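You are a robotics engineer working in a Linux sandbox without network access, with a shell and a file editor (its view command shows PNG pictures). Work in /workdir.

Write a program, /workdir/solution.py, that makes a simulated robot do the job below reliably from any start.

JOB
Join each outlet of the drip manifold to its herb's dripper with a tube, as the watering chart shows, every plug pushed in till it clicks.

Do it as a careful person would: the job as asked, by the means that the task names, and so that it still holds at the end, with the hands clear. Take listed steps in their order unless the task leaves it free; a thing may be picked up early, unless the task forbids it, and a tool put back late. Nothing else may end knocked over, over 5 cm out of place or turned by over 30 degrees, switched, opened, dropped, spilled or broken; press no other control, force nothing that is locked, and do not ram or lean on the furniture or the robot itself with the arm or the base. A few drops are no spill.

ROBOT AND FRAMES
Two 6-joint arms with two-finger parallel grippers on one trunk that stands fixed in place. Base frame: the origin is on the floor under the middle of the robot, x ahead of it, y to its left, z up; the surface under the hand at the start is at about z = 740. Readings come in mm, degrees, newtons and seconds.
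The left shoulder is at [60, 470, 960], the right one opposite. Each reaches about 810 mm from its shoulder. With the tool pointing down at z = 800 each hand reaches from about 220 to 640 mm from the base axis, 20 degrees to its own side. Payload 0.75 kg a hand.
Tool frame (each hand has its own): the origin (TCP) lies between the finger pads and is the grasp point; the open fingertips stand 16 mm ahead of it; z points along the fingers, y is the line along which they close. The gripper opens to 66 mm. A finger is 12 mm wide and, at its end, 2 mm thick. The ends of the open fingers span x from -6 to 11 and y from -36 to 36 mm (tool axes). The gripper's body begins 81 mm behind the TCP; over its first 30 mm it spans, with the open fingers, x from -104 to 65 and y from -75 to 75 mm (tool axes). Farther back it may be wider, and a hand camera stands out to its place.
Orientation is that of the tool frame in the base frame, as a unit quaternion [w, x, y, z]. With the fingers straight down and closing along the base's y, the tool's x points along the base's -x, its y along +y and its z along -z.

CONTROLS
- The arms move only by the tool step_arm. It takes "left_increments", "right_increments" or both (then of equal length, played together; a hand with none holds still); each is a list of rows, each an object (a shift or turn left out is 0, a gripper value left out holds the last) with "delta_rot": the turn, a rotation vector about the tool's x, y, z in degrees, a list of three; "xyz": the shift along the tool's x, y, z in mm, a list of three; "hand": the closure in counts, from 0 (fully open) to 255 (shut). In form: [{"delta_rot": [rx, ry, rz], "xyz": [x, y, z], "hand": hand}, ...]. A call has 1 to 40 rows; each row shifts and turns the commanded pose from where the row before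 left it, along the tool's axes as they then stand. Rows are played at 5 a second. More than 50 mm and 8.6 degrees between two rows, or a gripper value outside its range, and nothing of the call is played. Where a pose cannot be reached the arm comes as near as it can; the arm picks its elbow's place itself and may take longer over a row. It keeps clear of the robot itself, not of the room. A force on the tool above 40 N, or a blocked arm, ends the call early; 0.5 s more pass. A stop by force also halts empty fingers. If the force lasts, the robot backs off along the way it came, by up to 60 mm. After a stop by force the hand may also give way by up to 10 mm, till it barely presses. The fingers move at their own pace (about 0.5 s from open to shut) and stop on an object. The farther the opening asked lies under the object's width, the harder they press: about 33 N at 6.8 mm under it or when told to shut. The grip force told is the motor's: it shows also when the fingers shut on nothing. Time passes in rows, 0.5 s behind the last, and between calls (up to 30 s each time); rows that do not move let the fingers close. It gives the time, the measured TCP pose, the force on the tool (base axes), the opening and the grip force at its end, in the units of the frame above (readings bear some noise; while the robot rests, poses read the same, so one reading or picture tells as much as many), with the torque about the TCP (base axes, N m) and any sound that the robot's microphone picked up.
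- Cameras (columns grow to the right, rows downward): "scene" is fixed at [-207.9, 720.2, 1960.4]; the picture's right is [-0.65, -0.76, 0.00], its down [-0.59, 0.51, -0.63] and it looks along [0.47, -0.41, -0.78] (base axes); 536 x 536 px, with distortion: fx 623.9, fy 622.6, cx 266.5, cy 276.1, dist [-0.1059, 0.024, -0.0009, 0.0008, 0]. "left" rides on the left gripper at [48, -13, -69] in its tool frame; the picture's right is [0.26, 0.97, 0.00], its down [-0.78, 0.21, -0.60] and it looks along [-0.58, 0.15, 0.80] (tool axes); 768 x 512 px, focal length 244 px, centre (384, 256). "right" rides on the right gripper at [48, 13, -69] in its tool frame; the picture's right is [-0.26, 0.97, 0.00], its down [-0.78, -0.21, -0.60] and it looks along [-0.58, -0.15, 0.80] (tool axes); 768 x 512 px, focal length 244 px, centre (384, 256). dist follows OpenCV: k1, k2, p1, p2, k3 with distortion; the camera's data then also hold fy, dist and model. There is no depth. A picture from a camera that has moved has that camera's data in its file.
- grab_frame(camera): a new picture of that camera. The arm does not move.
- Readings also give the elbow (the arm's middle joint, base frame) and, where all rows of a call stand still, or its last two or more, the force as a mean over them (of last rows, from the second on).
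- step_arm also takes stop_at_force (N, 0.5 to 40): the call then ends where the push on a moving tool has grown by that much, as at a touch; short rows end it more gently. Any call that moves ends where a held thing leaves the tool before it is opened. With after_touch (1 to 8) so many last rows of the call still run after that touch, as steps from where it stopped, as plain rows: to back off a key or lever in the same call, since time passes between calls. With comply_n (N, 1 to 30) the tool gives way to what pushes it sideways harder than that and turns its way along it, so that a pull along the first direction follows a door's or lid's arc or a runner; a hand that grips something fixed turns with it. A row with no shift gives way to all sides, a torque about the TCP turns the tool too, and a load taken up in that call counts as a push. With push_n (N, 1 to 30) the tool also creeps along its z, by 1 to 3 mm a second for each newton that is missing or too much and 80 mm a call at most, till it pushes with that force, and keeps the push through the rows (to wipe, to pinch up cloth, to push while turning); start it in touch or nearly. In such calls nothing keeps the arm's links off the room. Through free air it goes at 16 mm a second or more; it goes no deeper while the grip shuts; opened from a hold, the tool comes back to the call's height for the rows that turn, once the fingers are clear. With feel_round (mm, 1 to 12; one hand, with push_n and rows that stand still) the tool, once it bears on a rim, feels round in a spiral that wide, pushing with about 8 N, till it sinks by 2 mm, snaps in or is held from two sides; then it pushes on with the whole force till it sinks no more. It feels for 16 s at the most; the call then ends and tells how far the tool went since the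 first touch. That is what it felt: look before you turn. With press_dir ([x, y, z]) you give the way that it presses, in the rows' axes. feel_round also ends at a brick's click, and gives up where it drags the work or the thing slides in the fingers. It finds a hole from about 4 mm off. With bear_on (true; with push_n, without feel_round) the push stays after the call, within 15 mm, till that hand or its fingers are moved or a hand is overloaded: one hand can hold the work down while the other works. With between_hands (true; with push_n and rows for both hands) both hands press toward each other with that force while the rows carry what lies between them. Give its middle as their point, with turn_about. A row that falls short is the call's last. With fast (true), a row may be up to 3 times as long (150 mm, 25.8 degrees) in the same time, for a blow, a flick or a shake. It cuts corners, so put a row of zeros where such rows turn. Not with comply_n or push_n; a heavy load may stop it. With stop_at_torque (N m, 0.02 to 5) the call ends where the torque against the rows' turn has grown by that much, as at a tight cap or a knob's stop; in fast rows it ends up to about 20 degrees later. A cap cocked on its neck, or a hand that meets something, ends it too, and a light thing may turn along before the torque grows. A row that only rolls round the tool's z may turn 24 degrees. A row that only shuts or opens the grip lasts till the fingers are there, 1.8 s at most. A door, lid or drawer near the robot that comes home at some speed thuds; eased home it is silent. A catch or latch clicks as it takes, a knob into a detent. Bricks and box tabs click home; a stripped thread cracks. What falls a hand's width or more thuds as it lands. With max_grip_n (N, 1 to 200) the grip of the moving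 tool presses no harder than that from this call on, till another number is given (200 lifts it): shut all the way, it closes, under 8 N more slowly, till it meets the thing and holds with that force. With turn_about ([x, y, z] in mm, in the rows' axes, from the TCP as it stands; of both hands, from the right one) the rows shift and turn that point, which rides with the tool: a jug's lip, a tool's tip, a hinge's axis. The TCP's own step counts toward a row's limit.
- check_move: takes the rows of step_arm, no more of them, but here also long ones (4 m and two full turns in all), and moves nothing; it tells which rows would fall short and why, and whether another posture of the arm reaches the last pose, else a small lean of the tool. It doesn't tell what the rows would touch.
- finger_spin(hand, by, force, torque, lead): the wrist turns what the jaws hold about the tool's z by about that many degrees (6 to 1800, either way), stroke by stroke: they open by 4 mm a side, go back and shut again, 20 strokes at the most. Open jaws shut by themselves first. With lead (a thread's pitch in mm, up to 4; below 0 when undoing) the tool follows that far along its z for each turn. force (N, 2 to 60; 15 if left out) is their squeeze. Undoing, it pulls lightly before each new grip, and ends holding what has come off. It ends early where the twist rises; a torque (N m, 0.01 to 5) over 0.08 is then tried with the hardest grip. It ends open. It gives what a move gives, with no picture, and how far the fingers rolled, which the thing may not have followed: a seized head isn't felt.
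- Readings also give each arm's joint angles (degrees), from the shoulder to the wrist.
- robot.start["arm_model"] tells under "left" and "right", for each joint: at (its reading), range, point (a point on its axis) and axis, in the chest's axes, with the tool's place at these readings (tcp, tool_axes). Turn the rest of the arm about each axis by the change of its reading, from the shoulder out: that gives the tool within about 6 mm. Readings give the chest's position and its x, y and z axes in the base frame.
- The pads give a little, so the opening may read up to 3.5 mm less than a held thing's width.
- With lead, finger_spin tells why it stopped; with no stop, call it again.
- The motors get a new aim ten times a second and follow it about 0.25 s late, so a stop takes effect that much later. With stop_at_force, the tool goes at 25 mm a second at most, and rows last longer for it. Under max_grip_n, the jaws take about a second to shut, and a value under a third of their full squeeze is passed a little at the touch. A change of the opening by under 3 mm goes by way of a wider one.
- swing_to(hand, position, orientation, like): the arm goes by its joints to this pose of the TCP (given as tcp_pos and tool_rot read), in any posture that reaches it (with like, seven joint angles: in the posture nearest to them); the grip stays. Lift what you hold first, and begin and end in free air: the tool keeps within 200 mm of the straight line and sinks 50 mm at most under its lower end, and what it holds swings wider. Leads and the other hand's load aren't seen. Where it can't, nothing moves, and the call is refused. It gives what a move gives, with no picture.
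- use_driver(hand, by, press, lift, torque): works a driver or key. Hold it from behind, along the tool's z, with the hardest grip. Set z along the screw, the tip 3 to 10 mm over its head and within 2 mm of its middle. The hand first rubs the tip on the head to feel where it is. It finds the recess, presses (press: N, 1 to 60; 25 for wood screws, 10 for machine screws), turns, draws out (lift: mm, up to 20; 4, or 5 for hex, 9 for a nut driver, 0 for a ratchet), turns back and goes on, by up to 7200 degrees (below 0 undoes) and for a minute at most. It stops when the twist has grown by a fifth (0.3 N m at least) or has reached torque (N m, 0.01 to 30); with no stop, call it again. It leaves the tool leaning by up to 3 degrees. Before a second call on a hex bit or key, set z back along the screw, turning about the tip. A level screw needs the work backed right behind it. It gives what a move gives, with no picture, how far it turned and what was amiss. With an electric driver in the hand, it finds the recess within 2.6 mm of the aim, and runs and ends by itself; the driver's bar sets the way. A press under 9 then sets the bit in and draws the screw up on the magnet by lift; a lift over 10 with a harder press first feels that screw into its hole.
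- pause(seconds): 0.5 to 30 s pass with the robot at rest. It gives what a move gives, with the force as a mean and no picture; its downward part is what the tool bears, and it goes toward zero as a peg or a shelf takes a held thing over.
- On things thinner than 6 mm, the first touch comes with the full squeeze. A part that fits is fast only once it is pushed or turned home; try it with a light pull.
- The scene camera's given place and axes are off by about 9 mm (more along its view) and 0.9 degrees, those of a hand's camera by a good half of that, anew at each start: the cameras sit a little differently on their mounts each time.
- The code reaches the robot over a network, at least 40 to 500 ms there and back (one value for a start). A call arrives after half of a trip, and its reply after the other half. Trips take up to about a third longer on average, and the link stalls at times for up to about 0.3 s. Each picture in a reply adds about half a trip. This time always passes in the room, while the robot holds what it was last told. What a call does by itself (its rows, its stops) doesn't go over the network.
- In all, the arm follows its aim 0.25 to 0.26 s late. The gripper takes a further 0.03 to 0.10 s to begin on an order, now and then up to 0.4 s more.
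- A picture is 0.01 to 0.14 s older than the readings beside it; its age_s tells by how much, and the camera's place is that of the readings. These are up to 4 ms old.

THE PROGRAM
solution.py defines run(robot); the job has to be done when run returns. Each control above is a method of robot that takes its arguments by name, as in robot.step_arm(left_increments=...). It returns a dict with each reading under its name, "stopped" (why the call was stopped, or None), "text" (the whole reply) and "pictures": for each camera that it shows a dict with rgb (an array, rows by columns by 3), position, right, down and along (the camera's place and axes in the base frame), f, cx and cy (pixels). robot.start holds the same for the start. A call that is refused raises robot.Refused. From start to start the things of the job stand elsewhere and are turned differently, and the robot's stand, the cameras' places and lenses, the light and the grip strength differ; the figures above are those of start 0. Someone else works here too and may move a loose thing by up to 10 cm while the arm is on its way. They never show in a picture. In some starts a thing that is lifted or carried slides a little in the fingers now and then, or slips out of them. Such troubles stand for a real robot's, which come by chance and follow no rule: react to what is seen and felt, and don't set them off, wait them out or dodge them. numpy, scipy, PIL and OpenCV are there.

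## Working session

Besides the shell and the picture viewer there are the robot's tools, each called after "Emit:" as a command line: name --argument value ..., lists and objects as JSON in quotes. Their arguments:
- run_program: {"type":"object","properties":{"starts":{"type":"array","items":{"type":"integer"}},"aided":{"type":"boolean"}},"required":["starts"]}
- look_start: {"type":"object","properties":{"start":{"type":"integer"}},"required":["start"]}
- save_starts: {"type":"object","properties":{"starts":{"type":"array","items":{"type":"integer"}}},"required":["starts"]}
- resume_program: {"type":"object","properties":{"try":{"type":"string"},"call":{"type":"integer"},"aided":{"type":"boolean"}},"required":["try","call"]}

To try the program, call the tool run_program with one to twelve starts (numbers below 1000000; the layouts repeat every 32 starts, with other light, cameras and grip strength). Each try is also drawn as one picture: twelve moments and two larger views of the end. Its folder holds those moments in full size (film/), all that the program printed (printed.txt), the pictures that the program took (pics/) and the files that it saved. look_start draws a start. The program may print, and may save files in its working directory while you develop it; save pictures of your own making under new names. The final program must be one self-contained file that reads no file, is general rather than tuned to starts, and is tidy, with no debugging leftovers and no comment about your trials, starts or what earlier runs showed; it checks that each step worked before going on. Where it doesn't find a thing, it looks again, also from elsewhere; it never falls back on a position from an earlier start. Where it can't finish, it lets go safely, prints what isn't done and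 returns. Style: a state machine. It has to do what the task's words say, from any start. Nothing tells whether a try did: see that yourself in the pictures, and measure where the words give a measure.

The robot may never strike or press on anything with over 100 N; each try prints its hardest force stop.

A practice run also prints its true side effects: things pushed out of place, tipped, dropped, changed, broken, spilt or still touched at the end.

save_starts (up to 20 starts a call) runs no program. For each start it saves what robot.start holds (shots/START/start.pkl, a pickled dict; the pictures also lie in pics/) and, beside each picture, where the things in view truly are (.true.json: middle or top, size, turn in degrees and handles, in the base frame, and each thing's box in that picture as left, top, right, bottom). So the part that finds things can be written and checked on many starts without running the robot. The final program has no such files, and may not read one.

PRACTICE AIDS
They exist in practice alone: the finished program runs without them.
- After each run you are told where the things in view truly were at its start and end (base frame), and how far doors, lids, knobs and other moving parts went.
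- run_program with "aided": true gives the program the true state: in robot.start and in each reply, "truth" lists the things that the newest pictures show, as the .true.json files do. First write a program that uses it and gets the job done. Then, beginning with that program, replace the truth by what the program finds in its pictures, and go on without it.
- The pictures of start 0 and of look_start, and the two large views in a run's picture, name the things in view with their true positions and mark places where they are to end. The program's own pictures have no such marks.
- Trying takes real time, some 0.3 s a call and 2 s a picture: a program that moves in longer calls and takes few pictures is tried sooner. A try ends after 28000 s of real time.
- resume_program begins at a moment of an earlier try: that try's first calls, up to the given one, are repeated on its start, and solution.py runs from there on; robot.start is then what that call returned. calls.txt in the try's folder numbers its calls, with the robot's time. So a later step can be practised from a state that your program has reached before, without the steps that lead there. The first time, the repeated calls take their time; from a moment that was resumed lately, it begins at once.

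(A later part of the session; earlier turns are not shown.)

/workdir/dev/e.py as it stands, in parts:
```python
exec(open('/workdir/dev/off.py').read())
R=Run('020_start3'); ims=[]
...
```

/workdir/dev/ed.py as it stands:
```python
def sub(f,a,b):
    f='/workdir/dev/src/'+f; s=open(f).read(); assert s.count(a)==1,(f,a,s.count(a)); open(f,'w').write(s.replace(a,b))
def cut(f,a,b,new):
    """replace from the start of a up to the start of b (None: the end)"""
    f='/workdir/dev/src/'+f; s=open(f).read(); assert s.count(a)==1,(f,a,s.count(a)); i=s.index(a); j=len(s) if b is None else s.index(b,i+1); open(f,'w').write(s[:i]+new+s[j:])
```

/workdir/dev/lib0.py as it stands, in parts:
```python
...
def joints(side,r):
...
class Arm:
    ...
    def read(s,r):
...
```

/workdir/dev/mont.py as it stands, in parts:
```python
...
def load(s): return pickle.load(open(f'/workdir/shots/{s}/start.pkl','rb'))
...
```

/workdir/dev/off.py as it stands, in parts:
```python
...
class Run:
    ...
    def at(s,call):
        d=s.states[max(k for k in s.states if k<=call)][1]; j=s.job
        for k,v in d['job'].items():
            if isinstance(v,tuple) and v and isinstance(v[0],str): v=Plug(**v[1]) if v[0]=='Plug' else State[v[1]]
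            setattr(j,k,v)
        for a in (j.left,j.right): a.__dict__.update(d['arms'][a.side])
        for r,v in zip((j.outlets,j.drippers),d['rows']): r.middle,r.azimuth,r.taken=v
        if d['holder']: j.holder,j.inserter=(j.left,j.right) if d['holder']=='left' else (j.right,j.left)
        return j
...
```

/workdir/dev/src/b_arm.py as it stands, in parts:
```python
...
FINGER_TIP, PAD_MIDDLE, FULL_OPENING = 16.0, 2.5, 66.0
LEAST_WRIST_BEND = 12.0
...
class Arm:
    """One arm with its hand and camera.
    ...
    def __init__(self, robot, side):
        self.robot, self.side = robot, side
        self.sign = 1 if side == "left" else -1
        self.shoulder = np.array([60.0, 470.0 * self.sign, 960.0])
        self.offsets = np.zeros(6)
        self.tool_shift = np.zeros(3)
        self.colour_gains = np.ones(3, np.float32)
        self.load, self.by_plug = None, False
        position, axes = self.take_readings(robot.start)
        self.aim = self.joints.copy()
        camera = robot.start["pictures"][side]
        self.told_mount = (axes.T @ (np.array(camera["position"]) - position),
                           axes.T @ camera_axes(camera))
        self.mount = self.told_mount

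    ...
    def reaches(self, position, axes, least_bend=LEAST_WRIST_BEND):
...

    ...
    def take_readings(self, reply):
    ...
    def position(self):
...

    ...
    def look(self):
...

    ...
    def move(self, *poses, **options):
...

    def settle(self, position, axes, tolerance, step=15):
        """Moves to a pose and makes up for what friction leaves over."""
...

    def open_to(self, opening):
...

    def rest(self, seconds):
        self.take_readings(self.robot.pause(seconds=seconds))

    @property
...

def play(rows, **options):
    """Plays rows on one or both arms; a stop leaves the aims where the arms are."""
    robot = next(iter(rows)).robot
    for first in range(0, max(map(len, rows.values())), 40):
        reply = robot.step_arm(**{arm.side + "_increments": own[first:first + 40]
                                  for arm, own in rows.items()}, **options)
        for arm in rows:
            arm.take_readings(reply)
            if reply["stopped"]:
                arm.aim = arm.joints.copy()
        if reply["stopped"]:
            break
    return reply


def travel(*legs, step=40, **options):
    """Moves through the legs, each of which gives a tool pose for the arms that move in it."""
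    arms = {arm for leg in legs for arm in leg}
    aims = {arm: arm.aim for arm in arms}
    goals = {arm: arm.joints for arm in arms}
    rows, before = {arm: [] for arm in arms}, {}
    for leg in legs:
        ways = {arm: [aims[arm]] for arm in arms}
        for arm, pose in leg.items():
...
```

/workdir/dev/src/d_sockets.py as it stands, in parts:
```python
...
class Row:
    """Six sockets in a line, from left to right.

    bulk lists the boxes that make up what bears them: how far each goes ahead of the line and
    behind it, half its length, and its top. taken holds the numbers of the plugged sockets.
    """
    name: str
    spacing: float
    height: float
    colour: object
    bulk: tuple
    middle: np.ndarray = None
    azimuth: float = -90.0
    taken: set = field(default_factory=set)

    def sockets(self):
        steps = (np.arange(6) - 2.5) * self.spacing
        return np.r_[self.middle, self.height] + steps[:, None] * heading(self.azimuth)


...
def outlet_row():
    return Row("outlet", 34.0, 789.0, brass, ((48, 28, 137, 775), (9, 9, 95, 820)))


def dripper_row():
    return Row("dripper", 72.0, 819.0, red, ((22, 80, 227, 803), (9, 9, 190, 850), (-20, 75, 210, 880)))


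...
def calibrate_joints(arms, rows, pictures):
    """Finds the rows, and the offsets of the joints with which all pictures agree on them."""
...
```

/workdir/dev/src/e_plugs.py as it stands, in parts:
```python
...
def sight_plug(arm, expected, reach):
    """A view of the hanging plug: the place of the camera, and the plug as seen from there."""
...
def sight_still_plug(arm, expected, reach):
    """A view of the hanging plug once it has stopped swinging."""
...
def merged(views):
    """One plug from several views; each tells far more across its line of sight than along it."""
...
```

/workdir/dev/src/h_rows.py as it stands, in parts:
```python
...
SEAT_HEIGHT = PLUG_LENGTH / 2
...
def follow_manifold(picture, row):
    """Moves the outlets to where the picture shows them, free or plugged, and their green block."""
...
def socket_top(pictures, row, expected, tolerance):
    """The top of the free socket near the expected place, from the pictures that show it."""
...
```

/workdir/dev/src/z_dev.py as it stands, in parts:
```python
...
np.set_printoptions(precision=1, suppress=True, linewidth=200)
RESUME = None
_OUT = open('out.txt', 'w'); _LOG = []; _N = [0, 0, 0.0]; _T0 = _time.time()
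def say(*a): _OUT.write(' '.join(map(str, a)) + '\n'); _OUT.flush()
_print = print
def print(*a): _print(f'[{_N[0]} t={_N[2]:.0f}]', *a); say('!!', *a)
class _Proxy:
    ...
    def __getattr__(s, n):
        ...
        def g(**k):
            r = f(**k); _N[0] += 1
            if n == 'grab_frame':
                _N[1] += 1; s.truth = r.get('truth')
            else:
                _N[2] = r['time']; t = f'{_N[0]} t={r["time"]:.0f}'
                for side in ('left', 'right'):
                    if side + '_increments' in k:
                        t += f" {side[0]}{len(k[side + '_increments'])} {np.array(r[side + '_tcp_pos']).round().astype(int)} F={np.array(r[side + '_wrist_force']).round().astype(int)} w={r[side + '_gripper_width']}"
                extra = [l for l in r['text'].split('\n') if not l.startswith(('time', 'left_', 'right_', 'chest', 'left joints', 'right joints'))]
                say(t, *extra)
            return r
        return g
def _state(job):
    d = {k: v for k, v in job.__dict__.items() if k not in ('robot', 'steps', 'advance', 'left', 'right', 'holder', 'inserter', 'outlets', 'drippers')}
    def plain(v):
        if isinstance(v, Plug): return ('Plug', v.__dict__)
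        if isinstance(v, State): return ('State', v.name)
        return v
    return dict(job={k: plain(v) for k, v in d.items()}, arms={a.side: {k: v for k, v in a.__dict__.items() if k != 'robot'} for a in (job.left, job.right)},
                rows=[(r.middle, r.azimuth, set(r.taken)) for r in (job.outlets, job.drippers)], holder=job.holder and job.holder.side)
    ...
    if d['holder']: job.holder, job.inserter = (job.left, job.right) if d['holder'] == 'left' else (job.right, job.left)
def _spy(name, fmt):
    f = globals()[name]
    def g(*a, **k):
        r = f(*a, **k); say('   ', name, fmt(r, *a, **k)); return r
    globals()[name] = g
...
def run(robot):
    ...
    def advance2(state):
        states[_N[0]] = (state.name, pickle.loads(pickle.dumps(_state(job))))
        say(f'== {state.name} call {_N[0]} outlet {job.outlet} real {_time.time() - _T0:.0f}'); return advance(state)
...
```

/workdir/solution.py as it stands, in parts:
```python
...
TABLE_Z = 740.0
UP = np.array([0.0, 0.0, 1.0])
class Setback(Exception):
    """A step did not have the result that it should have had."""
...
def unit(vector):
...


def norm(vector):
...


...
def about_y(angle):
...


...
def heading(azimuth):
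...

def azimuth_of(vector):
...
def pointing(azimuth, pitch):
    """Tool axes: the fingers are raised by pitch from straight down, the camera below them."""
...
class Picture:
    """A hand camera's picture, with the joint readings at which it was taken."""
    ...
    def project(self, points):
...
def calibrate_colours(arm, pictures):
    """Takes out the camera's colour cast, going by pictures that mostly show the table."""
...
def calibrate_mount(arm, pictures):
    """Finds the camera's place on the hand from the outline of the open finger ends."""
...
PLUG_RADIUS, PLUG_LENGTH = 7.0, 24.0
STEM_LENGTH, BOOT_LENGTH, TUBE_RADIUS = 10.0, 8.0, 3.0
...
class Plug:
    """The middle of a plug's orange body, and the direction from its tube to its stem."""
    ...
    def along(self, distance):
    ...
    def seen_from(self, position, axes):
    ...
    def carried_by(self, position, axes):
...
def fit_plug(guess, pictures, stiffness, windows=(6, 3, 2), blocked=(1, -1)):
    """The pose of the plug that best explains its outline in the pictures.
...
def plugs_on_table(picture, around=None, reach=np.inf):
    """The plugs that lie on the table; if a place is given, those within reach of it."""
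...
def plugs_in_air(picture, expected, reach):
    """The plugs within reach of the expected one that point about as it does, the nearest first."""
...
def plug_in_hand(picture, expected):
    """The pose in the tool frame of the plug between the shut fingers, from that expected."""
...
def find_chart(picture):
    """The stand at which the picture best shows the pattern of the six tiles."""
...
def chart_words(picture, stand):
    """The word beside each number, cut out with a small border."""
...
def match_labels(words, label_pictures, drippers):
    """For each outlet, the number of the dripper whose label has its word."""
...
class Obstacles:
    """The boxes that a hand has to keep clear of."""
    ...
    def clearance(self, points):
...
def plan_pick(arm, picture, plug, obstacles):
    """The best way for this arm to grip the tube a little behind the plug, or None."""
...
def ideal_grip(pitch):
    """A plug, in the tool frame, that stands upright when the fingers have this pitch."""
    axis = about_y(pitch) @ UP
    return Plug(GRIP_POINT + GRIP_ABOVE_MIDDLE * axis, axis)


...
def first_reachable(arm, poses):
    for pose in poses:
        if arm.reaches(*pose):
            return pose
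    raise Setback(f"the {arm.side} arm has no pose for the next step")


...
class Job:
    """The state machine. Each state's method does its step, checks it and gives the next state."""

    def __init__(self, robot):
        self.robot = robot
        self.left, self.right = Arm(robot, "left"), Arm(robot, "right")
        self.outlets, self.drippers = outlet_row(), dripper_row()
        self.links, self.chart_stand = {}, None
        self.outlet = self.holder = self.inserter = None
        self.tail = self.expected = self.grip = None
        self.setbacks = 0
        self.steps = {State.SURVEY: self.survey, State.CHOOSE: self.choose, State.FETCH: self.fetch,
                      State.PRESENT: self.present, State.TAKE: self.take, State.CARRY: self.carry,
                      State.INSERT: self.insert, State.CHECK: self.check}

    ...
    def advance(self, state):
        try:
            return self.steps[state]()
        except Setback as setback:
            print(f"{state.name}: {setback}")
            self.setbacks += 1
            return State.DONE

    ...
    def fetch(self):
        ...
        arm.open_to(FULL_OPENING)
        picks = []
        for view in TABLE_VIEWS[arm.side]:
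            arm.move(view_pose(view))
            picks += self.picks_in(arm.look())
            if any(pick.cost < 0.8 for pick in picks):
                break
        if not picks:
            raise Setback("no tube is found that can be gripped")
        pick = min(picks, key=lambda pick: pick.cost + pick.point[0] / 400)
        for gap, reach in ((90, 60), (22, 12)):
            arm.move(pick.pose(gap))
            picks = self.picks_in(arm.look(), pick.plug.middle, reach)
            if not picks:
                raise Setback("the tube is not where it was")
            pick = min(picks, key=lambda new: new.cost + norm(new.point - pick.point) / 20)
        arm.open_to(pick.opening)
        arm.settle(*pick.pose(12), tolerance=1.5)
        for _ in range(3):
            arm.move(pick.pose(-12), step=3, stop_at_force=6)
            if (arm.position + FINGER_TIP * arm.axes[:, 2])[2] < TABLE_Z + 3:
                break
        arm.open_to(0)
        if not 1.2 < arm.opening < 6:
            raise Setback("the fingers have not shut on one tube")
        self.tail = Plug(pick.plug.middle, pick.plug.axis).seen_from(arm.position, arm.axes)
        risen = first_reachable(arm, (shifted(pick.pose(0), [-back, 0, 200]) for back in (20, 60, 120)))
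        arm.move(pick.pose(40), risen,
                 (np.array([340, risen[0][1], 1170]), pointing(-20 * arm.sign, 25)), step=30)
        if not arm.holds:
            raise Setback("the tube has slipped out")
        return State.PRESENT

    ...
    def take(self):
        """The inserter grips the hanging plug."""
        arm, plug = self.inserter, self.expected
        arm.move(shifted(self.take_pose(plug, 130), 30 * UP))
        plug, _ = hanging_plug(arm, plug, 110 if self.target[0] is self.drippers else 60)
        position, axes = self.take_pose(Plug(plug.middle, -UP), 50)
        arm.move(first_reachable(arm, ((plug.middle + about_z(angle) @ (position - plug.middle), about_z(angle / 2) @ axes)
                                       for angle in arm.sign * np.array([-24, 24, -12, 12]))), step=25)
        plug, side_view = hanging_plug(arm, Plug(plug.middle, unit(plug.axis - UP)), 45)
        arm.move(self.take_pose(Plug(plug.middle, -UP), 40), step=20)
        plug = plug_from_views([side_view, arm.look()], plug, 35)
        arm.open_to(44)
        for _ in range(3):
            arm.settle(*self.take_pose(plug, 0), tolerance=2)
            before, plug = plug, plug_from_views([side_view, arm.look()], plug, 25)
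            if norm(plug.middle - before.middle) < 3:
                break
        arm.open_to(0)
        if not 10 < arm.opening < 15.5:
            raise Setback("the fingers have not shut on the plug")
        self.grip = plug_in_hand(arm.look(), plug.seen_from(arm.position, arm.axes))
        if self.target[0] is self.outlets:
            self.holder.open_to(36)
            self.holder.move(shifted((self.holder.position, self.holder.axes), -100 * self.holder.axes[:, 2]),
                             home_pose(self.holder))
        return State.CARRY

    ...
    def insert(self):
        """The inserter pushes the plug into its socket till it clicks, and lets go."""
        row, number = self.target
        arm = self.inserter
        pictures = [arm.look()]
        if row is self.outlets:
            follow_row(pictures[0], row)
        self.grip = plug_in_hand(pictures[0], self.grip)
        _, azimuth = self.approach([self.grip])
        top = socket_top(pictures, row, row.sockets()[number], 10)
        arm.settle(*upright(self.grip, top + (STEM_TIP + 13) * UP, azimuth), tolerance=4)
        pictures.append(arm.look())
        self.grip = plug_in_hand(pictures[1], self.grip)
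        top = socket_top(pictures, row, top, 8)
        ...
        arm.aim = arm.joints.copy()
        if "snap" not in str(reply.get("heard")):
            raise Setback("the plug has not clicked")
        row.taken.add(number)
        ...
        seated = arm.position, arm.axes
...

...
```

```bash
cd /workdir/dev/src && cat > m_job.py <<'EOF'
# ------------------------------------------------------------------------------------- poses

GRIP_POINT, GRIP_ABOVE_MIDDLE = np.array([PAD_MIDDLE, 0, 5.4]), 8.0
GRIP_PITCHES = (50, 55, 60)
STEM_TIP = PLUG_LENGTH / 2 + STEM_LENGTH

# A view is the place of the hand, and the azimuth and pitch of its fingers.
TABLE_VIEWS = {"left": [((380, 420, 1000), -15, 2), ((490, 420, 1000), -15, 10)],
               "right": [((380, -250, 1000), 15, 2), ((490, -250, 1000), 15, 10)]}
MIDDLE_VIEWS = {"left": [((335, 130, 1020), -20, -2), ((430, 190, 1030), -35, 10)],
                "right": [((335, -20, 1020), 20, -2), ((430, -50, 1030), 35, 10)]}
ROW_VIEWS = {"left": [((470, 250, 930), -65, 35), ((410, 120, 980), -15, 16), ((440, 110, 960), -15, 40)],
             "right": [((470, -120, 930), 65, 35), ((390, 20, 950), 35, 28), ((430, 50, 960), 25, 50)]}
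LABEL_VIEWS = {"left": ((370, 130, 890), -15, 55), "right": ((370, 10, 890), 15, 55)}
CHART_VIEW = ((380, 0, 960), 8, 72)
VIEW_SHIFTS = ((0, 0, 0), (-30, 35, 20), (25, -35, 25), (-45, -20, 45))


def view_pose(view, shift=(0, 0, 0)):
    place, azimuth, pitch = view
    return np.add(place, shift, dtype=float), pointing(azimuth, pitch)


def shifted(pose, shift):
    return pose[0] + shift, pose[1]


def first_reachable(arm, poses, least_bend=LEAST_WRIST_BEND):
    for pose in poses:
        if arm.reaches(*pose, least_bend):
            return pose
    raise Setback(f"the {arm.side} arm has no pose for the next step")


def ideal_grip(pitch):
    """A plug, in the tool frame, that stands upright when the fingers have this pitch."""
    axis = about_y(pitch) @ UP
    return Plug(GRIP_POINT + GRIP_ABOVE_MIDDLE * axis, axis)


def upright(grip, middle, azimuth, dip=0.0):
    """The tool pose that has the held plug at this place: upright, unless the hand is to dip."""
    axes = pointing(azimuth, np.degrees(np.arctan2(grip.axis[0], grip.axis[2])) - dip)
    return middle - axes @ grip.middle, axes


def approach(arm, grips, row, number):
    """One of these grips, and an azimuth, with which the arm gets a plug into the socket."""
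    seat = row.sockets()[number] + SEAT_HEIGHT * UP
    options = sorted((rank + 2 * index, index, slant) for index in range(len(grips))
                     for rank, slant in enumerate(row.slants))
    for _, index, slant in options:
        azimuth = row.azimuth + 90 - arm.sign * slant
        if all(arm.reaches(*upright(grips[index], seat + shift, azimuth), bend)
               for shift, bend in ((0, LEAST_WRIST_BEND), (12 * heading(azimuth), 0),
                                   (70 * UP - 40 * heading(azimuth), 0))):
            return grips[index], azimuth
    raise Setback(f"the {arm.side} arm does not reach {row.name} {number + 1}")


def take_pose(grip, plug, azimuth, gap):
    """The pose for gripping a hanging plug, or this far short of that."""
    lean = np.degrees(np.arctan2(plug.axis @ heading(azimuth), -plug.axis[2]))
    return upright(grip, plug.middle - gap * heading(azimuth), azimuth, -np.clip(lean, -20, 25))


def escort_pose(arm, middle):
    """A pose that keeps the held end high, and the tube slack, while its other plug is here."""
    azimuth = azimuth_of(middle - arm.shoulder)
    spans = (((120, 170), (160, 150), (200, 120), (240, 100)) if arm.by_plug else
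             ((80, 240), (120, 230), (160, 215), (195, 195), (230, 170), (260, 130)))
    return first_reachable(arm, ((middle + rise * UP - back * heading(azimuth), pointing(azimuth, pitch))
                                 for back, rise in spans
                                 for pitch in ((25, 35, 45, 55) if arm.by_plug else (45, 55, 65, 75))))


def park(arm):
    """Takes the empty hand back, up and out to its own side."""
    home = np.array([340.0, 50 + 300 * arm.sign, 1030]), pointing(-15 * arm.sign, 15)
    if norm(arm.position - home[0]) > 30:
        back = shifted(arm.pose, -70 * arm.axes[:, 2])
        raised = shifted(back, max(950 - back[0][2], 0) * UP)
        arm.move(*(pose for pose in (back, raised) if pose[0][2] < 1100 and arm.reaches(*pose, 0)), home)


# --------------------------------------------------------------------------------------- job

MOST_SETBACKS, MOST_REPEATS, MOST_CHECKS = 14, 3, 4


class State(Enum):
    SURVEY = auto()
    CHOOSE = auto()
    FETCH = auto()
    PRESENT = auto()
    TAKE = auto()
    CARRY = auto()
    INSERT = auto()
    UNPLUG = auto()
    RECOVER = auto()
    LET_GO = auto()
    CHECK = auto()
    DONE = auto()


class Job:
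    """The state machine. Each state's method does its step, checks it and gives the next state."""

    def __init__(self, robot):
        self.robot = robot
        self.left, self.right = Arm(robot, "left"), Arm(robot, "right")
        self.outlets, self.drippers = outlet_row(), dripper_row()
        self.links, self.chart_stand = {}, None
        self.outlet, self.holder, self.inserter = None, self.left, self.right
        self.hanging = None
        self.setbacks = self.repeats = self.checks = 0
        self.abandoned = set()
        self.steps = {state: getattr(self, state.name.lower()) for state in State if state is not State.DONE}

    def run(self, state=State.SURVEY):
        while state is not State.DONE:
            state = self.advance(state)
        self.report()

    def advance(self, state):
        try:
            return self.steps[state]()
        except (Setback, self.robot.Refused) as setback:
            print(f"{state.name}: {setback}")
            self.setbacks += 1
            self.repeats += 1
            if self.setbacks > MOST_SETBACKS + 3:
                return State.DONE
            stuck = self.setbacks >= MOST_SETBACKS or self.repeats > MOST_REPEATS
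            return State.LET_GO if stuck else State.RECOVER

    def report(self):
        if not self.links:
            print("Not done: the chart and the sockets were not made out, so no tube is plugged in.")
        for outlet, dripper in sorted(self.links.items()):
            if outlet not in self.outlets.taken or dripper not in self.drippers.taken:
                print(f"Not done: outlet {outlet + 1} is not joined to its dripper.")

    # ---- where the work on the present tube stands

    @property
    def ends(self):
        """The row and number of the tube's two sockets, in the order in which they are plugged."""
        return (self.drippers, self.links[self.outlet]), (self.outlets, self.outlet)

    @property
    def plugged(self):
        return [(row, number) for row, number in self.ends if number in row.taken]

    @property
    def loaded(self):
        return [arm for arm in (self.inserter, self.holder) if arm.holds]

    def other(self, arm):
        return self.left if arm is self.right else self.right

    def socket_for(self, arm):
        return self.ends[1 if self.plugged or arm is self.holder else 0]

    def next_step(self):
        """The step that follows from what is plugged in and what the hands hold."""
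        if not self.links:
            return State.SURVEY
        if self.outlet is None or len(self.plugged) == 2:
            return State.CHOOSE
        if not self.loaded:
            return State.UNPLUG if self.plugged else State.FETCH
        if len(self.plugged) + len(self.loaded) == 2 and self.loaded[0].by_plug:
            return State.CARRY
        return State.PRESENT

    def require_hold(self, *arms):
        for arm in arms:
            if not arm.holds:
                raise Setback(f"the {'plug' if arm.by_plug else 'tube'} has slipped from the {arm.side} hand")

    # ---- the states

    def survey(self):
        """Calibrates the hands on the sockets, and reads the chart and the labels."""
        shift = VIEW_SHIFTS[self.setbacks % len(VIEW_SHIFTS)]
        arms = self.right, self.left
        pictures = {arm: [] for arm in arms}
        for arm in arms:
            arm.offsets, arm.tool_shift = np.zeros(6), np.zeros(3)
        play({arm: [{"hand": 0}] for arm in arms})
        for index in range(2):
            travel({arm: view_pose(TABLE_VIEWS[arm.side][index], shift) for arm in arms})
            for arm in arms:
                pictures[arm].append(arm.look())
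        for arm in arms:
            calibrate_colours(arm, pictures[arm])
            calibrate_mount(arm, pictures[arm] + [Picture(arm, self.robot.start["pictures"][arm.side])])
        labels = []
        for arm in arms:
            for view in ROW_VIEWS[arm.side] + [LABEL_VIEWS[arm.side]]:
                arm.move(view_pose(view, shift))
                pictures[arm].append(arm.look())
            labels.append(pictures[arm].pop())
            if arm is self.right:
                arm.move(view_pose(CHART_VIEW, shift))
                chart = arm.look()
            park(arm)
        calibrate_joints(arms, [self.outlets, self.drippers], sum(pictures.values(), []))
        for picture in labels + [chart]:
            picture.place()
        self.chart_stand = find_chart(chart)
        self.links = match_labels(chart_words(chart, self.chart_stand), labels, self.drippers)
        return State.CHOOSE

    def choose(self):
        """Picks the next link. Each hand works outward from the middle, so no tube is in its way."""
        outlet_of = {dripper: outlet for outlet, dripper in self.links.items()}
        for dripper in (3, 4, 5, 2, 1, 0):
            self.outlet = outlet_of[dripper]
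            if len(self.plugged) < 2 and self.outlet not in self.abandoned:
                self.inserter = self.right if dripper >= 3 else self.left
                self.holder = self.other(self.inserter)
                self.setbacks = self.repeats = 0
                return self.next_step()
        self.outlet = None
        return State.CHECK

    def picks_in(self, picture, around=None, reach=np.inf):
        """A way to grip the tube of each loose plug in the picture."""
        rows = self.outlets, self.drippers
        obstacles = Obstacles(rows, self.chart_stand)
        seated = [picture.project(row.sockets()[n] + SEAT_HEIGHT * UP) for row in rows for n in row.taken]
        picks = [plan_pick(picture.arm, picture, plug, obstacles)
                 for plug in plugs_on_table(picture, around, reach)
                 if obstacles.clearance(plug.middle[None]) > 3
                 and all(norm(picture.project(plug.middle) - pixel) > 12 for pixel in seated)]
        return [pick for pick in picks if pick]

    def search(self):
        """The hand that has found a loose tube, and its way to grip it."""
        places = [(self.holder, TABLE_VIEWS), (self.holder, MIDDLE_VIEWS),
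                  (self.inserter, MIDDLE_VIEWS), (self.inserter, TABLE_VIEWS)]
        if self.setbacks:
            places.insert(0, places.pop(1))
        for arm, views in places:
            park(self.other(arm))
            arm.open_to(FULL_OPENING)
            picks = []
            for view in views[arm.side]:
                arm.move(view_pose(view, VIEW_SHIFTS[self.repeats % len(VIEW_SHIFTS)]))
                picks += self.picks_in(arm.look())
                if any(pick.cost < 0.8 for pick in picks):
                    break
            if picks:
                picks.sort(key=lambda pick: pick.cost + pick.point[0] / 400)
                return arm, picks[self.repeats // 2 % len(picks)]
        raise Setback("no tube is found that can be gripped")

    def fetch(self):
        """A hand grips a tube a little behind one of its plugs and lifts it."""
        arm, pick = self.search()
        for gap, reach in ((90, 60), (22, 12)):
            arm.move(pick.pose(gap))
            picks = self.picks_in(arm.look(), pick.plug.middle, reach)
            if not picks:
                raise Setback("the tube is not where it was")
            pick = min(picks, key=lambda new: new.cost + norm(new.point - pick.point) / 20)
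        arm.open_to(pick.opening)
        arm.settle(*pick.pose(12), tolerance=1.5)
        for _ in range(3):
            arm.move(pick.pose(-12), step=3, stop_at_force=6)
            if (arm.position + FINGER_TIP * arm.axes[:, 2])[2] < TABLE_Z + 3:
                break
        arm.open_to(0)
        arm.load, arm.by_plug = pick.plug.seen_from(*arm.pose), False
        if not arm.holds:
            raise Setback("the fingers have not shut on one tube")
        risen = first_reachable(arm, (shifted(pick.pose(0), [-back, 0, 200]) for back in (20, 60, 120)), 0)
        high = first_reachable(arm, ((np.array([330, risen[0][1], height]), pointing(-25 * arm.sign, 30))
                                     for height in (1170, 1130, 1090)), 0)
        arm.move(pick.pose(40), risen, high, step=30)
        self.require_hold(arm)
        self.repeats = 0
        return State.PRESENT

    def present(self):
        """The hand that holds the tube lets the next plug hang where the other hand can take it."""
        giver = self.loaded[0]
        if self.plugged:
            outlet, dripper = self.outlets.sockets()[self.outlet], self.drippers.sockets()[self.links[self.outlet]]
            pitch = 75 - np.degrees(np.arctan2(12.5 - giver.load.middle[2], giver.load.middle[0]))
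            axes = pointing(-65 * giver.sign, pitch)
            place = np.array([outlet[0] - 65, 0.65 * dripper[1] + 0.35 * outlet[1], 915])
            pose = first_reachable(giver, ((place + [0, giver.sign * aside, 0] - axes @ giver.load.middle, axes)
                                           for aside in range(0, 200, 15)), 0)
            self.hanging = Plug(pose[0] + axes @ giver.load.middle, -UP)
            above = first_reachable(giver, (shifted(pose, [0, giver.sign * aside, 90])
                                            for aside in range(0, 100, 15)), 0)
            giver.move(above, pose, step=25)
        else:
            azimuth = -35 * giver.sign
            axes = pointing(azimuth, 25 if giver.by_plug else 45)
            pose = first_reachable(giver, ((np.array([305.0, giver.sign * aside, 1195]), axes)
                                           for aside in range(0, 200, 15)))
            self.hanging = Plug(pose[0] + 60 * heading(azimuth) - (260 if giver.by_plug else 220) * UP, -UP)
            giver.move(pose, step=30)
        self.require_hold(giver)
        return State.TAKE

    def take(self):
        """The free hand grips the hanging plug, which it has seen from two sides."""
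        giver = self.loaded[0]
        arm, plug = self.other(giver), self.hanging
        grip, _ = approach(arm, [ideal_grip(pitch) for pitch in GRIP_PITCHES], *self.socket_for(arm))
        azimuth = -75 * arm.sign

        def side_pose(gap):
            return first_reachable(arm, (upright(grip, plug.middle - gap * heading(side), side)
                                         for side in azimuth - arm.sign * np.array([25, 18, -25])), 0)

        arm.open_to(FULL_OPENING)
        arm.move(shifted(side_pose(130), 30 * UP))
        self.require_hold(giver)
        _, plug = sight_plug(arm, plug, 60 if self.plugged else 120)
        arm.move(side_pose(55), step=25)
        views = [sight_still_plug(arm, Plug(plug.middle, unit(plug.axis - UP)), 50)]
        for gap in (25, 0, 0, 0, 0):
            arm.move(take_pose(grip, merged(views), azimuth, gap), step=15)
            views = [views[0], sight_plug(arm, merged(views), 30)]
            plug = merged(views)
            if gap:
                arm.open_to(44)
            elif norm((plug.seen_from(*arm.pose).middle - grip.middle) * [1, 0.5, 1]) < 3.5:
                break
        else:
            raise Setback("the plug does not come between the fingers")
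        expected = plug.seen_from(*arm.pose)
        arm.open_to(0)
        expected = Plug(expected.middle * [1, 0, 1], unit(expected.axis * [1, 0, 1]))
        arm.load, arm.by_plug = plug_in_hand(arm.look(), expected), True
        if not arm.holds:
            raise Setback("the fingers have not shut on the plug")
        if not giver.by_plug and (self.plugged or giver is self.inserter):
            giver.open_to(36)
            park(giver)
        self.repeats = 0
        return self.next_step()

    def way_to(self, arm, row, number, azimuth, start):
        """Places on the way from start to near a socket, round the tubes that are plugged in."""
        top = row.sockets()[number]
        near = top + (75 * UP - 45 * heading(azimuth) if row is self.drippers else 90 * UP - 30 * heading(azimuth))
        if norm((start - top)[:2]) < 70 and start[2] < near[2] + 30:
            return [near]
        if row is self.outlets:
            return [np.array([top[0] - 75, near[1], max(near[2] + 15, start[2] - 40)]), near]
        taken = [each.sockets()[n][1] for each in (self.outlets, self.drippers) for n in each.taken]
        aside = arm.sign * max(arm.sign * y + 60 for y in taken + [top[1] - 20 * arm.sign])
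        return [np.array([self.outlets.middle[0] - 70, aside, 950]), np.array([near[0], aside, 925]), near]

    def carry(self):
        """The plug is brought near its socket; a hand that holds the other end comes along."""
        arms = self.loaded
        arm = arms[0]
        row, number = self.socket_for(arm)
        _, azimuth = approach(arm, [arm.load], row, number)
        if len(arms) == 1:
            park(self.other(arm))
        legs = []
        for place in self.way_to(arm, row, number, azimuth, arm.load.carried_by(*arm.pose).middle):
            if row is self.outlets:
                place = place + self.repeats * (15 * UP - 15 * heading(azimuth))
            legs.append({arm: upright(arm.load, place, azimuth, 12 if row is self.outlets else 0),
                         **{escort: escort_pose(escort, place) for escort in arms[1:]}})
        travel(*legs, step=25)
        self.require_hold(*arms)
        return State.INSERT

    def insert(self):
        """The hand pushes its plug into the socket till it clicks, and lets go."""
        arm = self.loaded[0]
        row, number = self.socket_for(arm)
        pictures = [arm.look()]
        arm.load = plug_in_hand(pictures[0], arm.load)
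        if row is self.outlets:
            before = row.sockets()[number]
            follow_manifold(pictures[0], row)
            if norm(row.sockets()[number] - before) > 20:
                return State.CARRY
        _, azimuth = approach(arm, [arm.load], row, number)
        top = socket_top(pictures, row, row.sockets()[number], 10)

        def over(height, back=0):
            return upright(arm.load, top + (STEM_TIP + height) * UP - back * heading(azimuth), azimuth)

        # The last moves all go the same way, so that the joints' friction does not change sides.
        for _ in range(3):
            arm.move(over(20, 12), step=15)
            pictures.append(arm.look())
            self.require_hold(arm)
            arm.load = plug_in_hand(pictures[-1], arm.load)
            top = socket_top(pictures, row, top, 8)
            arm.move(over(6), step=8)
            if norm((arm.load.carried_by(*arm.pose).along(STEM_TIP) - top)[:2]) < 3:
                break
            arm.move(over(40, 25), step=15)
        else:
            raise Setback(f"the plug does not come to rest over the {row.name}")
        reply = play({arm: [{}] * 5}, push_n=15, feel_round=6, press_dir=(arm.axes.T @ -UP).tolist())
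        arm.aim = arm.joints.copy()
        if "snap" not in str(reply.get("heard")):
            arm.move(shifted(arm.pose, 40 * UP), step=10)
            raise Setback("the plug has not clicked")
        row.taken.add(number)
        self.repeats = 0
        arm.open_to(row.finger_room)
        arm.move(shifted(arm.pose, 12 * UP - 40 * heading(azimuth)), step=10)
        arm.move(shifted(arm.pose, 40 * UP - 60 * heading(azimuth)))
        return self.next_step()

    def unplug(self):
        """The tube's loose end cannot be told in advance, so its seated plug is drawn out again."""
        arm = self.inserter
        row, number = self.plugged[0]
        grip, azimuth = approach(arm, [ideal_grip(pitch) for pitch in GRIP_PITCHES], row, number)
        seated = Plug(row.sockets()[number] + SEAT_HEIGHT * UP, -UP)
        arm.open_to(row.finger_room)
        front = seated.middle + 12 * UP - 40 * heading(azimuth)
        places = self.way_to(arm, row, number, azimuth, arm.position)[:-1] + [front + 40 * UP - 30 * heading(azimuth)]
        arm.move(*(upright(grip, place, azimuth) for place in places + [front]), step=25)
        picture = arm.look()
        found = plugs_in_air(picture, seated, 25)
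        if not found:
            row.taken.discard(number)
            raise Setback(f"there is no plug in {row.name} {number + 1}")
        arm.settle(*upright(grip, seated.middle, azimuth), tolerance=2.5, step=10)
        expected = seated.seen_from(*arm.pose)
        arm.open_to(0)
        arm.load, arm.by_plug = plug_in_hand(arm.look(), expected), True
        self.require_hold(arm)
        row.taken.discard(number)
        arm.move(shifted(arm.pose, 35 * UP), step=4)
        arm.move(first_reachable(arm, (upright(grip, seated.middle + 190 * UP - back * heading(azimuth), azimuth, 15)
                                       for back in (40, 80, 120)), 0), step=25)
        self.require_hold(arm)
        return State.PRESENT

    def recover(self):
        """Hands that have lost their hold get out of the way, and the work goes on from there."""
        self.inserter.rest(1)
        for arm in (self.inserter, self.holder):
            if not arm.holds:
                arm.open_to(max(arm.opening, 27))
                park(arm)
        return self.next_step()

    def let_go(self):
        """Lays down what the hands hold, to begin this tube anew or to leave it undone."""
        self.repeats = 0
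        for arm in self.loaded:
            y = 50 + 300 * arm.sign
            if self.plugged or len(self.loaded) == 2:
                y = arm.position[1]
            else:
                arm.move((np.array([330, y, 1100]), pointing(-25 * arm.sign, 30)),
                         (np.array([520, y, 960]), pointing(-15 * arm.sign, 25)), step=30)
            if len(self.loaded) == 1:
                arm.move((np.array([335, y, 805]), pointing(-25 * arm.sign, 20)), step=20)
            arm.open_to(36)
            park(arm)
        if self.setbacks >= MOST_SETBACKS:
            if self.outlet is None:
                return State.DONE
            self.abandoned.add(self.outlet)
            self.outlet = None
        return State.RECOVER

    def check(self):
        """Looks whether every plug still sits in its socket; links that have come apart are redone."""
        self.checks += 1
        rows = self.outlets, self.drippers
        unseen = {(row, number) for row in rows for number in row.taken}
        x, y = self.outlets.middle
        for arm in (self.left, self.right):
            park(self.other(arm))
            arm.open_to(FULL_OPENING)
            for view in (((x - 100, y + 60 * arm.sign, 900), -15 * arm.sign, 35),
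                         ((x - 20, y + 230 * arm.sign, 1000), -50 * arm.sign, 25)):
                arm.move(view_pose(view))
                picture = arm.look()
                unseen = {(row, number) for row, number in unseen if not sits_in(picture, row.sockets()[number])}
        park(self.right)
        print("unseen", [(row.name, number) for row, number in unseen])
        return State.DONE


def run(robot):
    Job(robot).run()
EOF
cat >> h_rows.py <<'EOF'
def sits_in(picture, top):
    """Whether the picture shows a plug pushed fully into the socket that has this top."""
    seated = Plug(top + SEAT_HEIGHT * UP, -UP)
    plug = fit_plug(seated, [picture], lambda plug: np.r_[0.4 * (plug.middle - seated.middle)[:2],
                                                          60 * plug.axis[:2]], (5, 3, 2))
    return plug.quality > 0.5 and norm(plug.middle - seated.middle) < 5


EOF
python - <<'EOF'
exec(open('/workdir/dev/ed.py').read())
sub('d_sockets.py','''    behind it, half its length, and its top. taken holds the numbers of the plugged sockets.
''','''    behind it, half its length, and its top. slants are the angles from square at which a hand
    may come, the best first, and finger_room is how far it may open there. taken holds the
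    numbers of the plugged sockets.
''')
sub('d_sockets.py','''    bulk: tuple
''','''    bulk: tuple
    slants: tuple
    finger_room: float
''')
sub('d_sockets.py','''(9, 9, 95, 820)))''','''(9, 9, 95, 820)),
               tuple(range(0, 61, 5)), 27.0)''')
sub('d_sockets.py','''(-20, 75, 210, 880)))''','''(-20, 75, 210, 880)),
               (60, 65, 55, 70, 50, 45), 36.0)''')
cut('b_arm.py','def play(','def travel','''def play(rows, **options):
    """Plays rows on one or both arms; a stop leaves the aims where the arms are."""
    first_arm = next(iter(rows))
    for first in range(0, max(map(len, rows.values())), 40):
        reply = first_arm.robot.step_arm(**{arm.side + "_increments": own[first:first + 40]
                                            for arm, own in rows.items()}, **options)
        first_arm.take_readings(reply)
        first_arm.partner.take_readings(reply)
        if reply["stopped"]:
            for arm in rows:
                arm.aim = arm.joints.copy()
            break
    return reply


''')
sub('b_arm.py','''        self.take_readings(self.robot.pause(seconds=seconds))
''','''        reply = self.robot.pause(seconds=seconds)
        self.take_readings(reply)
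        self.partner.take_readings(reply)
''')
sub('b_arm.py','self.robot, self.side = robot, side\n','self.robot, self.side, self.partner = robot, side, None\n')
s=open('m_job.py').read()
s=s.replace('''    def other(self, arm):
        return self.left if arm is self.right else self.right

''','')
import re
s=re.sub(r'self\.other\(([\w.]+)\)',r'\1.partner',s)
s=s.replace('''Arm(robot, "right")
''','''Arm(robot, "right")
        self.left.partner, self.right.partner = self.right, self.left
''')
open('m_job.py','w').write(s)
# dev wrapper
cut('z_dev.py','def _state(job)','def _spy','''def _plain(v):
    if isinstance(v, Plug): return ('Plug', v.__dict__)
    return v
def _rich(v):
    return Plug(**v[1]) if isinstance(v, tuple) and v and isinstance(v[0], str) else v
def _state(job):
    d = {k: v for k, v in job.__dict__.items() if k not in ('robot', 'steps', 'advance', 'left', 'right', 'holder', 'inserter', 'outlets', 'drippers')}
    return dict(job={k: _plain(v) for k, v in d.items()}, arms={a.side: {k: _plain(v) for k, v in a.__dict__.items() if k not in ('robot', 'partner')} for a in (job.left, job.right)},
                rows=[(r.middle, r.azimuth, set(r.taken)) for r in (job.outlets, job.drippers)], holder=job.holder and job.holder.side)
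def _restore(job, d):
    for k, v in d['job'].items(): setattr(job, k, _rich(v))
    for a in (job.left, job.right): a.__dict__.update({k: _rich(v) for k, v in d['arms'][a.side].items()})
    for r, v in zip((job.outlets, job.drippers), d['rows']): r.middle, r.azimuth, r.taken = v
    if d['holder']: job.holder, job.inserter = (job.left, job.right) if d['holder'] == 'left' else (job.right, job.left)
''')
sub('z_dev.py','''        states[_N[0]] = (state.name,''','''        if _N[0] > STOP_CALL or job.setbacks > STOP_SETBACKS: return State.DONE
        states[_N[0]] = (state.name,''')
sub('z_dev.py','RESUME = None\n','RESUME = None\nSTOP_CALL, STOP_SETBACKS = 900, 5\n')
sub('z_dev.py','''                say(t, *extra)''','''                say(t, *extra)
                if 'push_n' in k: _print(f"[{_N[0]}] push", *[l.split('touch:')[-1] for l in extra if 'touch:' in l], r.get('heard'))
                elif r.get('heard'): _print(f"[{_N[0]}] heard", r.get('heard'))''')
s=open('/workdir/dev/off.py').read()
s=s.replace("for a in (j.left,j.right): a.__dict__.update(d['arms'][a.side])","for a in (j.left,j.right): a.__dict__.update({k:Plug(**v[1]) if isinstance(v,tuple) and isinstance(v[0],str) else v for k,v in d['arms'][a.side].items()})")
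open('/workdir/dev/off.py','w').write(s)
EOF
cd /workdir; dev/mk.sh; python -m pyflakes solution.py 2>&1 | head
```

```text
1713 solution.py
python3.13: No module named pyflakes
```

Emit:
run_program --starts '[0,3,4,5]' --aided true

```text
start 0: the program ran to its end; ended at 188 s after 119 calls; force stops 1, the hardest at 40 N; side effects: dl tube1 b is still touched; dl tube1 is still touched; picture: runs/022_start0/film.png
truly, at the start (base frame, mm): drip tube middle [558.0, 322.0, 743.0]; tube plug middle [476.0, 317.0, 747.0], turned -117.0 degrees; tube plug middle [459.0, 283.0, 747.0], turned -117.0 degrees; drip tube middle [441.0, 471.0, 743.0]; tube plug middle [332.0, 452.0, 747.0], turned -57.0 degrees; tube plug middle [352.0, 420.0, 747.0], turned -57.0 degrees; drip tube middle [617.0, 572.0, 743.0]; tube plug middle [512.0, 543.0, 747.0], turned -64.0 degrees; tube plug middle [528.0, 509.0, 747.0], turned -64.0 degrees; drip tube middle [470.0, -190.0, 743.0]; tube plug middle [391.0, -111.0, 747.0], turned -124.0 degrees; tube plug middle [362.0, -163.0, 747.0], turned -116.0 degrees; drip tube middle [465.0, -244.0, 745.0]; tube plug middle [357.0, -236.0, 747.0], turned -85.0 degrees; tube plug middle [359.0, -277.0, 747.0], turned -80.0 degrees; drip tube middle [426.0, -341.0, 743.0]
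truly, at the end (base frame, mm): drip tube middle [558.0, 322.0, 743.0]; tube plug middle [476.0, 317.0, 747.0], turned -117.0 degrees; tube plug middle [459.0, 283.0, 747.0], turned -117.0 degrees; drip tube middle [489.0, 17.0, 855.0]; tube plug middle [421.0, 110.0, 781.0], turned 4.0 degrees; tube plug middle [535.0, 31.0, 831.0], turned -59.0 degrees; drip tube middle [617.0, 573.0, 743.0]; tube plug middle [512.0, 543.0, 747.0], turned -64.0 degrees; tube plug middle [527.0, 512.0, 747.0], turned -67.0 degrees; drip tube middle [470.0, -190.0, 743.0]; tube plug middle [391.0, -111.0, 747.0], turned -124.0 degrees; tube plug middle [362.0, -163.0, 747.0], turned -116.0 degrees; drip tube middle [465.0, -244.0, 745.0]; tube plug middle [357.0, -236.0, 747.0], turned -85.0 degrees; tube plug middle [359.0, -277.0, 747.0], turned -80.0 degrees; drip tube middle [426.0, -341.0, 743.0]
[34 t=47] FETCH: the tube is not where it was
[71] push  [-0.1, -0.2, -7.8] snap
[93 t=144] INSERT: the outlets are not clearly in sight
[97 t=149] INSERT: the outlets are not clearly in sight
[101 t=153] INSERT: the outlets are not clearly in sight
[105 t=157] INSERT: the outlets are not clearly in sight
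[119 t=188] UNPLUG: a move was stopped: stopped in row 4 (right hand): the force on the tool passed its limit at 40 N (the readings are from after the stop); the commanded pose is now the measured one
[119 t=188] Not done: outlet 1 is not joined to its dripper.
[119 t=188] Not done: outlet 2 is not joined to its dripper.
[119 t=188] Not done: outlet 3 is not joined to its dripper.
[119 t=188] Not done: outlet 4 is not joined to its dripper.
[119 t=188] Not done: outlet 5 is not joined to its dripper.
[119 t=188] Not done: outlet 6 is not joined to its dripper.
taken [] [] calls 119 pics 39 t 188 real 504

start 3: the program ran to its end; ended at 612 s after 398 calls; force stops 0; side effects: dl tube4 a is still touched; picture: runs/022_start3/film.png
truly, at the start (base frame, mm): drip tube middle [516.0, 357.0, 743.0]; tube plug middle [411.0, 386.0, 747.0], turned -95.0 degrees; tube plug middle [408.0, 348.0, 747.0], turned -96.0 degrees; drip tube middle [406.0, 406.0, 743.0]; tube plug middle [319.0, 443.0, 747.0], turned -128.0 degrees; tube plug middle [296.0, 414.0, 747.0], turned -128.0 degrees; drip tube middle [630.0, 475.0, 743.0]; tube plug middle [533.0, 525.0, 747.0], turned -107.0 degrees; tube plug middle [522.0, 488.0, 747.0], turned -107.0 degrees; drip tube middle [632.0, -180.0, 743.0]; tube plug middle [522.0, -201.0, 747.0], turned -52.0 degrees; tube plug middle [546.0, -231.0, 747.0], turned -52.0 degrees; drip tube middle [516.0, -192.0, 749.0]; tube plug middle [419.0, -147.0, 747.0], turned -107.0 degrees; tube plug middle [408.0, -183.0, 747.0], turned -107.0 degrees; drip tube middle [550.0, -315.0, 743.0]
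truly, at the end (base frame, mm): drip tube middle [469.0, 43.0, 911.0]; tube plug middle [418.0, 103.0, 800.0], turned -74.0 degrees; tube plug middle [539.0, -16.0, 830.0], turned -56.0 degrees; drip tube middle [453.0, -1.0, 901.0]; tube plug middle [411.0, 1.0, 800.0], turned -8.0 degrees; tube plug middle [538.0, 56.0, 830.0], turned 18.0 degrees; drip tube middle [463.0, -26.0, 911.0]; tube plug middle [540.0, -87.0, 830.0], turned 129.0 degrees; tube plug middle [414.0, 35.0, 800.0], turned 88.0 degrees; drip tube middle [632.0, -180.0, 743.0]; tube plug middle [522.0, -201.0, 747.0], turned -53.0 degrees; tube plug middle [546.0, -231.0, 747.0], turned -52.0 degrees; drip tube middle [300.0, -65.0, 1146.0]; tube plug middle [300.0, 30.0, 1180.0], turned -97.0 degrees; tube plug middle [295.0, -32.0, 1007.0], turned -79.0 degrees; drip tube middle [550.0, -315.0, 743.0]
[60] push  [1.1, 1.4, -5.2] None
[61 t=79] INSERT: the plug has not clicked
[68] push  [-1.2, -2.3, -7.9] snap
[94] push  [1.8, -4.3, -12.4] snap
[131] push  [-1.0, -2.3, -10.3] None
[132 t=196] INSERT: the plug has not clicked
[135 t=198] INSERT: the plug is not clearly seen between the fingers
[142] push  [2.5, -0.4, -7.6] None
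[143 t=215] INSERT: the plug has not clicked
[146 t=217] INSERT: the right arm does not reach dripper 5
[149] heard thud
[191] push  [-0.3, -2.5, -11.7] snap
[217] push  [1.9, -1.4, -9.1] snap
[254] push  [-0.1, -2.4, -9.5] snap
[280] push  [3.4, -0.2, -6.8] snap
[318] push  [0.6, -1.8, -7.2] snap
[344] push  [-13.5, -3.5, -17.8] None
[345 t=520] INSERT: the plug has not clicked
[353] push  [-11.7, -3.1, -9.2] None
[354 t=540] INSERT: the plug has not clicked
[358 t=544] INSERT: the outlets are not clearly in sight
[362 t=547] INSERT: the outlets are not clearly in sight
[375] heard pop
[386 t=594] TAKE: the hanging plug is not seen
[398 t=612] TAKE: the hanging plug is not seen
[398 t=612] Not done: outlet 1 is not joined to its dripper.
[398 t=612] Not done: outlet 2 is not joined to its dripper.
[398 t=612] Not done: outlet 4 is not joined to its dripper.
taken [2, 4, 5] [3, 4, 5] calls 398 pics 119 t 612 real 2186

start 4: the program ran to its end; ended at 683 s after 463 calls; force stops 0; side effects: dl tube0 is still touched; dl tube2 is still touched; dl tube4 is still touched; picture: runs/022_start4/film.png
truly, at the start (base frame, mm): drip tube middle [534.0, 413.0, 743.0]; tube plug middle [436.0, 361.0, 747.0], turned -54.0 degrees; tube plug middle [457.0, 343.0, 747.0], turned -61.0 degrees; drip tube middle [436.0, 393.0, 745.0]; tube plug middle [335.0, 385.0, 747.0], turned -90.0 degrees; tube plug middle [335.0, 347.0, 747.0], turned -92.0 degrees; drip tube middle [510.0, 464.0, 746.0]; tube plug middle [409.0, 500.0, 747.0], turned -98.0 degrees; tube plug middle [400.0, 462.0, 747.0], turned -97.0 degrees; drip tube middle [424.0, -46.0, 743.0]; tube plug middle [316.0, -27.0, 747.0], turned -89.0 degrees; tube plug middle [317.0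, -65.0, 747.0], turned -89.0 degrees; drip tube middle [506.0, -133.0, 743.0]; tube plug middle [395.0, -131.0, 747.0], turned -71.0 degrees; tube plug middle [407.0, -167.0, 747.0], turned -71.0 degrees; drip tube middle [475.0, -287.0, 743.0]
truly, at the end (base frame, mm): drip tube middle [471.0, -6.0, 913.0]; tube plug middle [432.0, 46.0, 800.0], turned -85.0 degrees; tube plug middle [534.0, -64.0, 830.0], turned -48.0 degrees; drip tube middle [497.0, -3.0, 848.0]; tube plug middle [432.0, 13.0, 800.0], turned 70.0 degrees; drip tube middle [482.0, 38.0, 905.0]; tube plug middle [530.0, 8.0, 830.0], turned -56.0 degrees; drip tube middle [442.0, 167.0, 897.0]; tube plug middle [523.0, 224.0, 831.0], turned 43.0 degrees; drip tube middle [368.0, 38.0, 1140.0]; tube plug middle [353.0, 22.0, 992.0], turned -152.0 degrees; tube plug middle [275.0, -21.0, 1145.0], turned -167.0 degrees; drip tube middle [466.0, 191.0, 911.0]; drip manifold middle [424.0, 91.0, 764.0], turned -90.0 degrees; herb trough middle [555.0, 117.0, 794.0], turned -88.0 degrees; watering chart middle [757.0, 120.0, 873.0], turned -89.0 degrees
[62] push  [-0.6, -1.2, -7.8] snap
[88] push  [0.4, -3.1, -8.8] snap
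[127] push  [1.8, 3.9, -6.9] snap
[155] push  [0.4, -2.8, -9.5] snap
[192] push  [2.5, 4.7, -8.8] snap
[220] push  [2.2, -3.9, -10.4] snap
[256] push  [2.0, -3.6, -7.4] snap
[282] push  [2.3, 0.5, -8.6] snap
[321] push  [0.9, -3.6, -6.7] snap
[347] push  [6.9, 1.8, -6.9] None
[348 t=514] INSERT: the plug has not clicked
[356] push  [1.0, 0.1, -6.0] snap
[384 t=567] TAKE: the hanging plug is not seen
[396 t=584] TAKE: the hanging plug is not seen
[408 t=600] TAKE: the hanging plug is not seen
[420 t=617] TAKE: the hanging plug is not seen
[449 t=664] TAKE: the hanging plug is not seen
[463 t=683] TAKE: the hanging plug is not seen
[463 t=683] Not done: outlet 2 is not joined to its dripper.
taken [0, 2, 3, 4, 5] [1, 2, 3, 4, 5] calls 463 pics 140 t 683 real 2524

start 5: the program ran to its end; ended at 235 s after 158 calls; force stops 2, the hardest at 40 N; side effects: dl tube0 b is still touched; dl tube0 is still touched; picture: runs/022_start5/film.png
truly, at the start (base frame, mm): drip tube middle [425.0, 462.0, 743.0]; tube plug middle [318.0, 450.0, 747.0], turned -73.0 degrees; tube plug middle [324.0, 416.0, 747.0], turned -73.0 degrees; drip tube middle [520.0, 505.0, 745.0]; tube plug middle [407.0, 495.0, 747.0], turned -75.0 degrees; tube plug middle [435.0, 434.0, 748.0], turned -63.0 degrees; drip tube middle [403.0, 539.0, 743.0]; tube plug middle [294.0, 547.0, 747.0], turned -84.0 degrees; tube plug middle [298.0, 509.0, 747.0], turned -84.0 degrees; drip tube middle [468.0, -73.0, 748.0]; tube plug middle [402.0, -23.0, 747.0], turned -61.0 degrees; tube plug middle [420.0, -56.0, 747.0], turned -61.0 degrees; drip tube middle [520.0, -169.0, 743.0]; tube plug middle [411.0, -165.0, 747.0], turned -82.0 degrees; tube plug middle [416.0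, -202.0, 747.0], turned -82.0 degrees; drip tube middle [458.0, -273.0, 743.0]
truly, at the end (base frame, mm): drip tube middle [408.0, 40.0, 891.0]; tube plug middle [386.0, 84.0, 761.0], turned -40.0 degrees; tube plug middle [485.0, -5.0, 833.0], turned -61.0 degrees; drip tube middle [521.0, 506.0, 743.0]; tube plug middle [407.0, 500.0, 747.0], turned -76.0 degrees; tube plug middle [436.0, 433.0, 747.0], turned -62.0 degrees; drip tube middle [445.0, 48.0, 913.0]; tube plug middle [493.0, 71.0, 830.0], turned 134.0 degrees; tube plug middle [437.0, 67.0, 800.0], turned 97.0 degrees; drip tube middle [442.0, -81.0, 747.0]; tube plug middle [394.0, -17.0, 747.0], turned -74.0 degrees; tube plug middle [393.0, -53.0, 747.0], turned -72.0 degrees; drip tube middle [520.0, -169.0, 743.0]; tube plug middle [411.0, -165.0, 747.0], turned -82.0 degrees; tube plug middle [416.0, -202.0, 747.0], turned -82.0 degrees; drip tube middle [458.0, -273.0, 743.0]
[60] push  [0.2, 0.0, -7.5] snap
[88] push  [2.7, -2.4, -10.4] snap
[127] push  [1.0, 1.5, -8.1] snap
[131 t=182] TAKE: the right arm does not reach outlet 3
[135 t=192] TAKE: the right arm does not reach outlet 3
[138 t=196] TAKE: the right arm does not reach outlet 3
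[141 t=201] TAKE: the right arm does not reach outlet 3
[155 t=231] UNPLUG: a move was stopped: stopped in row 4 (right hand): the force on the tool passed its limit at 40 N (the readings are from after the stop); the commanded pose is now the measured one
[158 t=235] PRESENT: a move was stopped: stopped in row 5 (right hand): the force on the tool passed its limit at 40 N (the readings are from after the stop); the commanded pose is now the measured one
[158 t=235] Not done: outlet 1 is not joined to its dripper.
[158 t=235] Not done: outlet 2 is not joined to its dripper.
[158 t=235] Not done: outlet 3 is not joined to its dripper.
[158 t=235] Not done: outlet 4 is not joined to its dripper.
[158 t=235] Not done: outlet 5 is not joined to its dripper.
taken [5] [3] calls 158 pics 47 t 235 real 741
```

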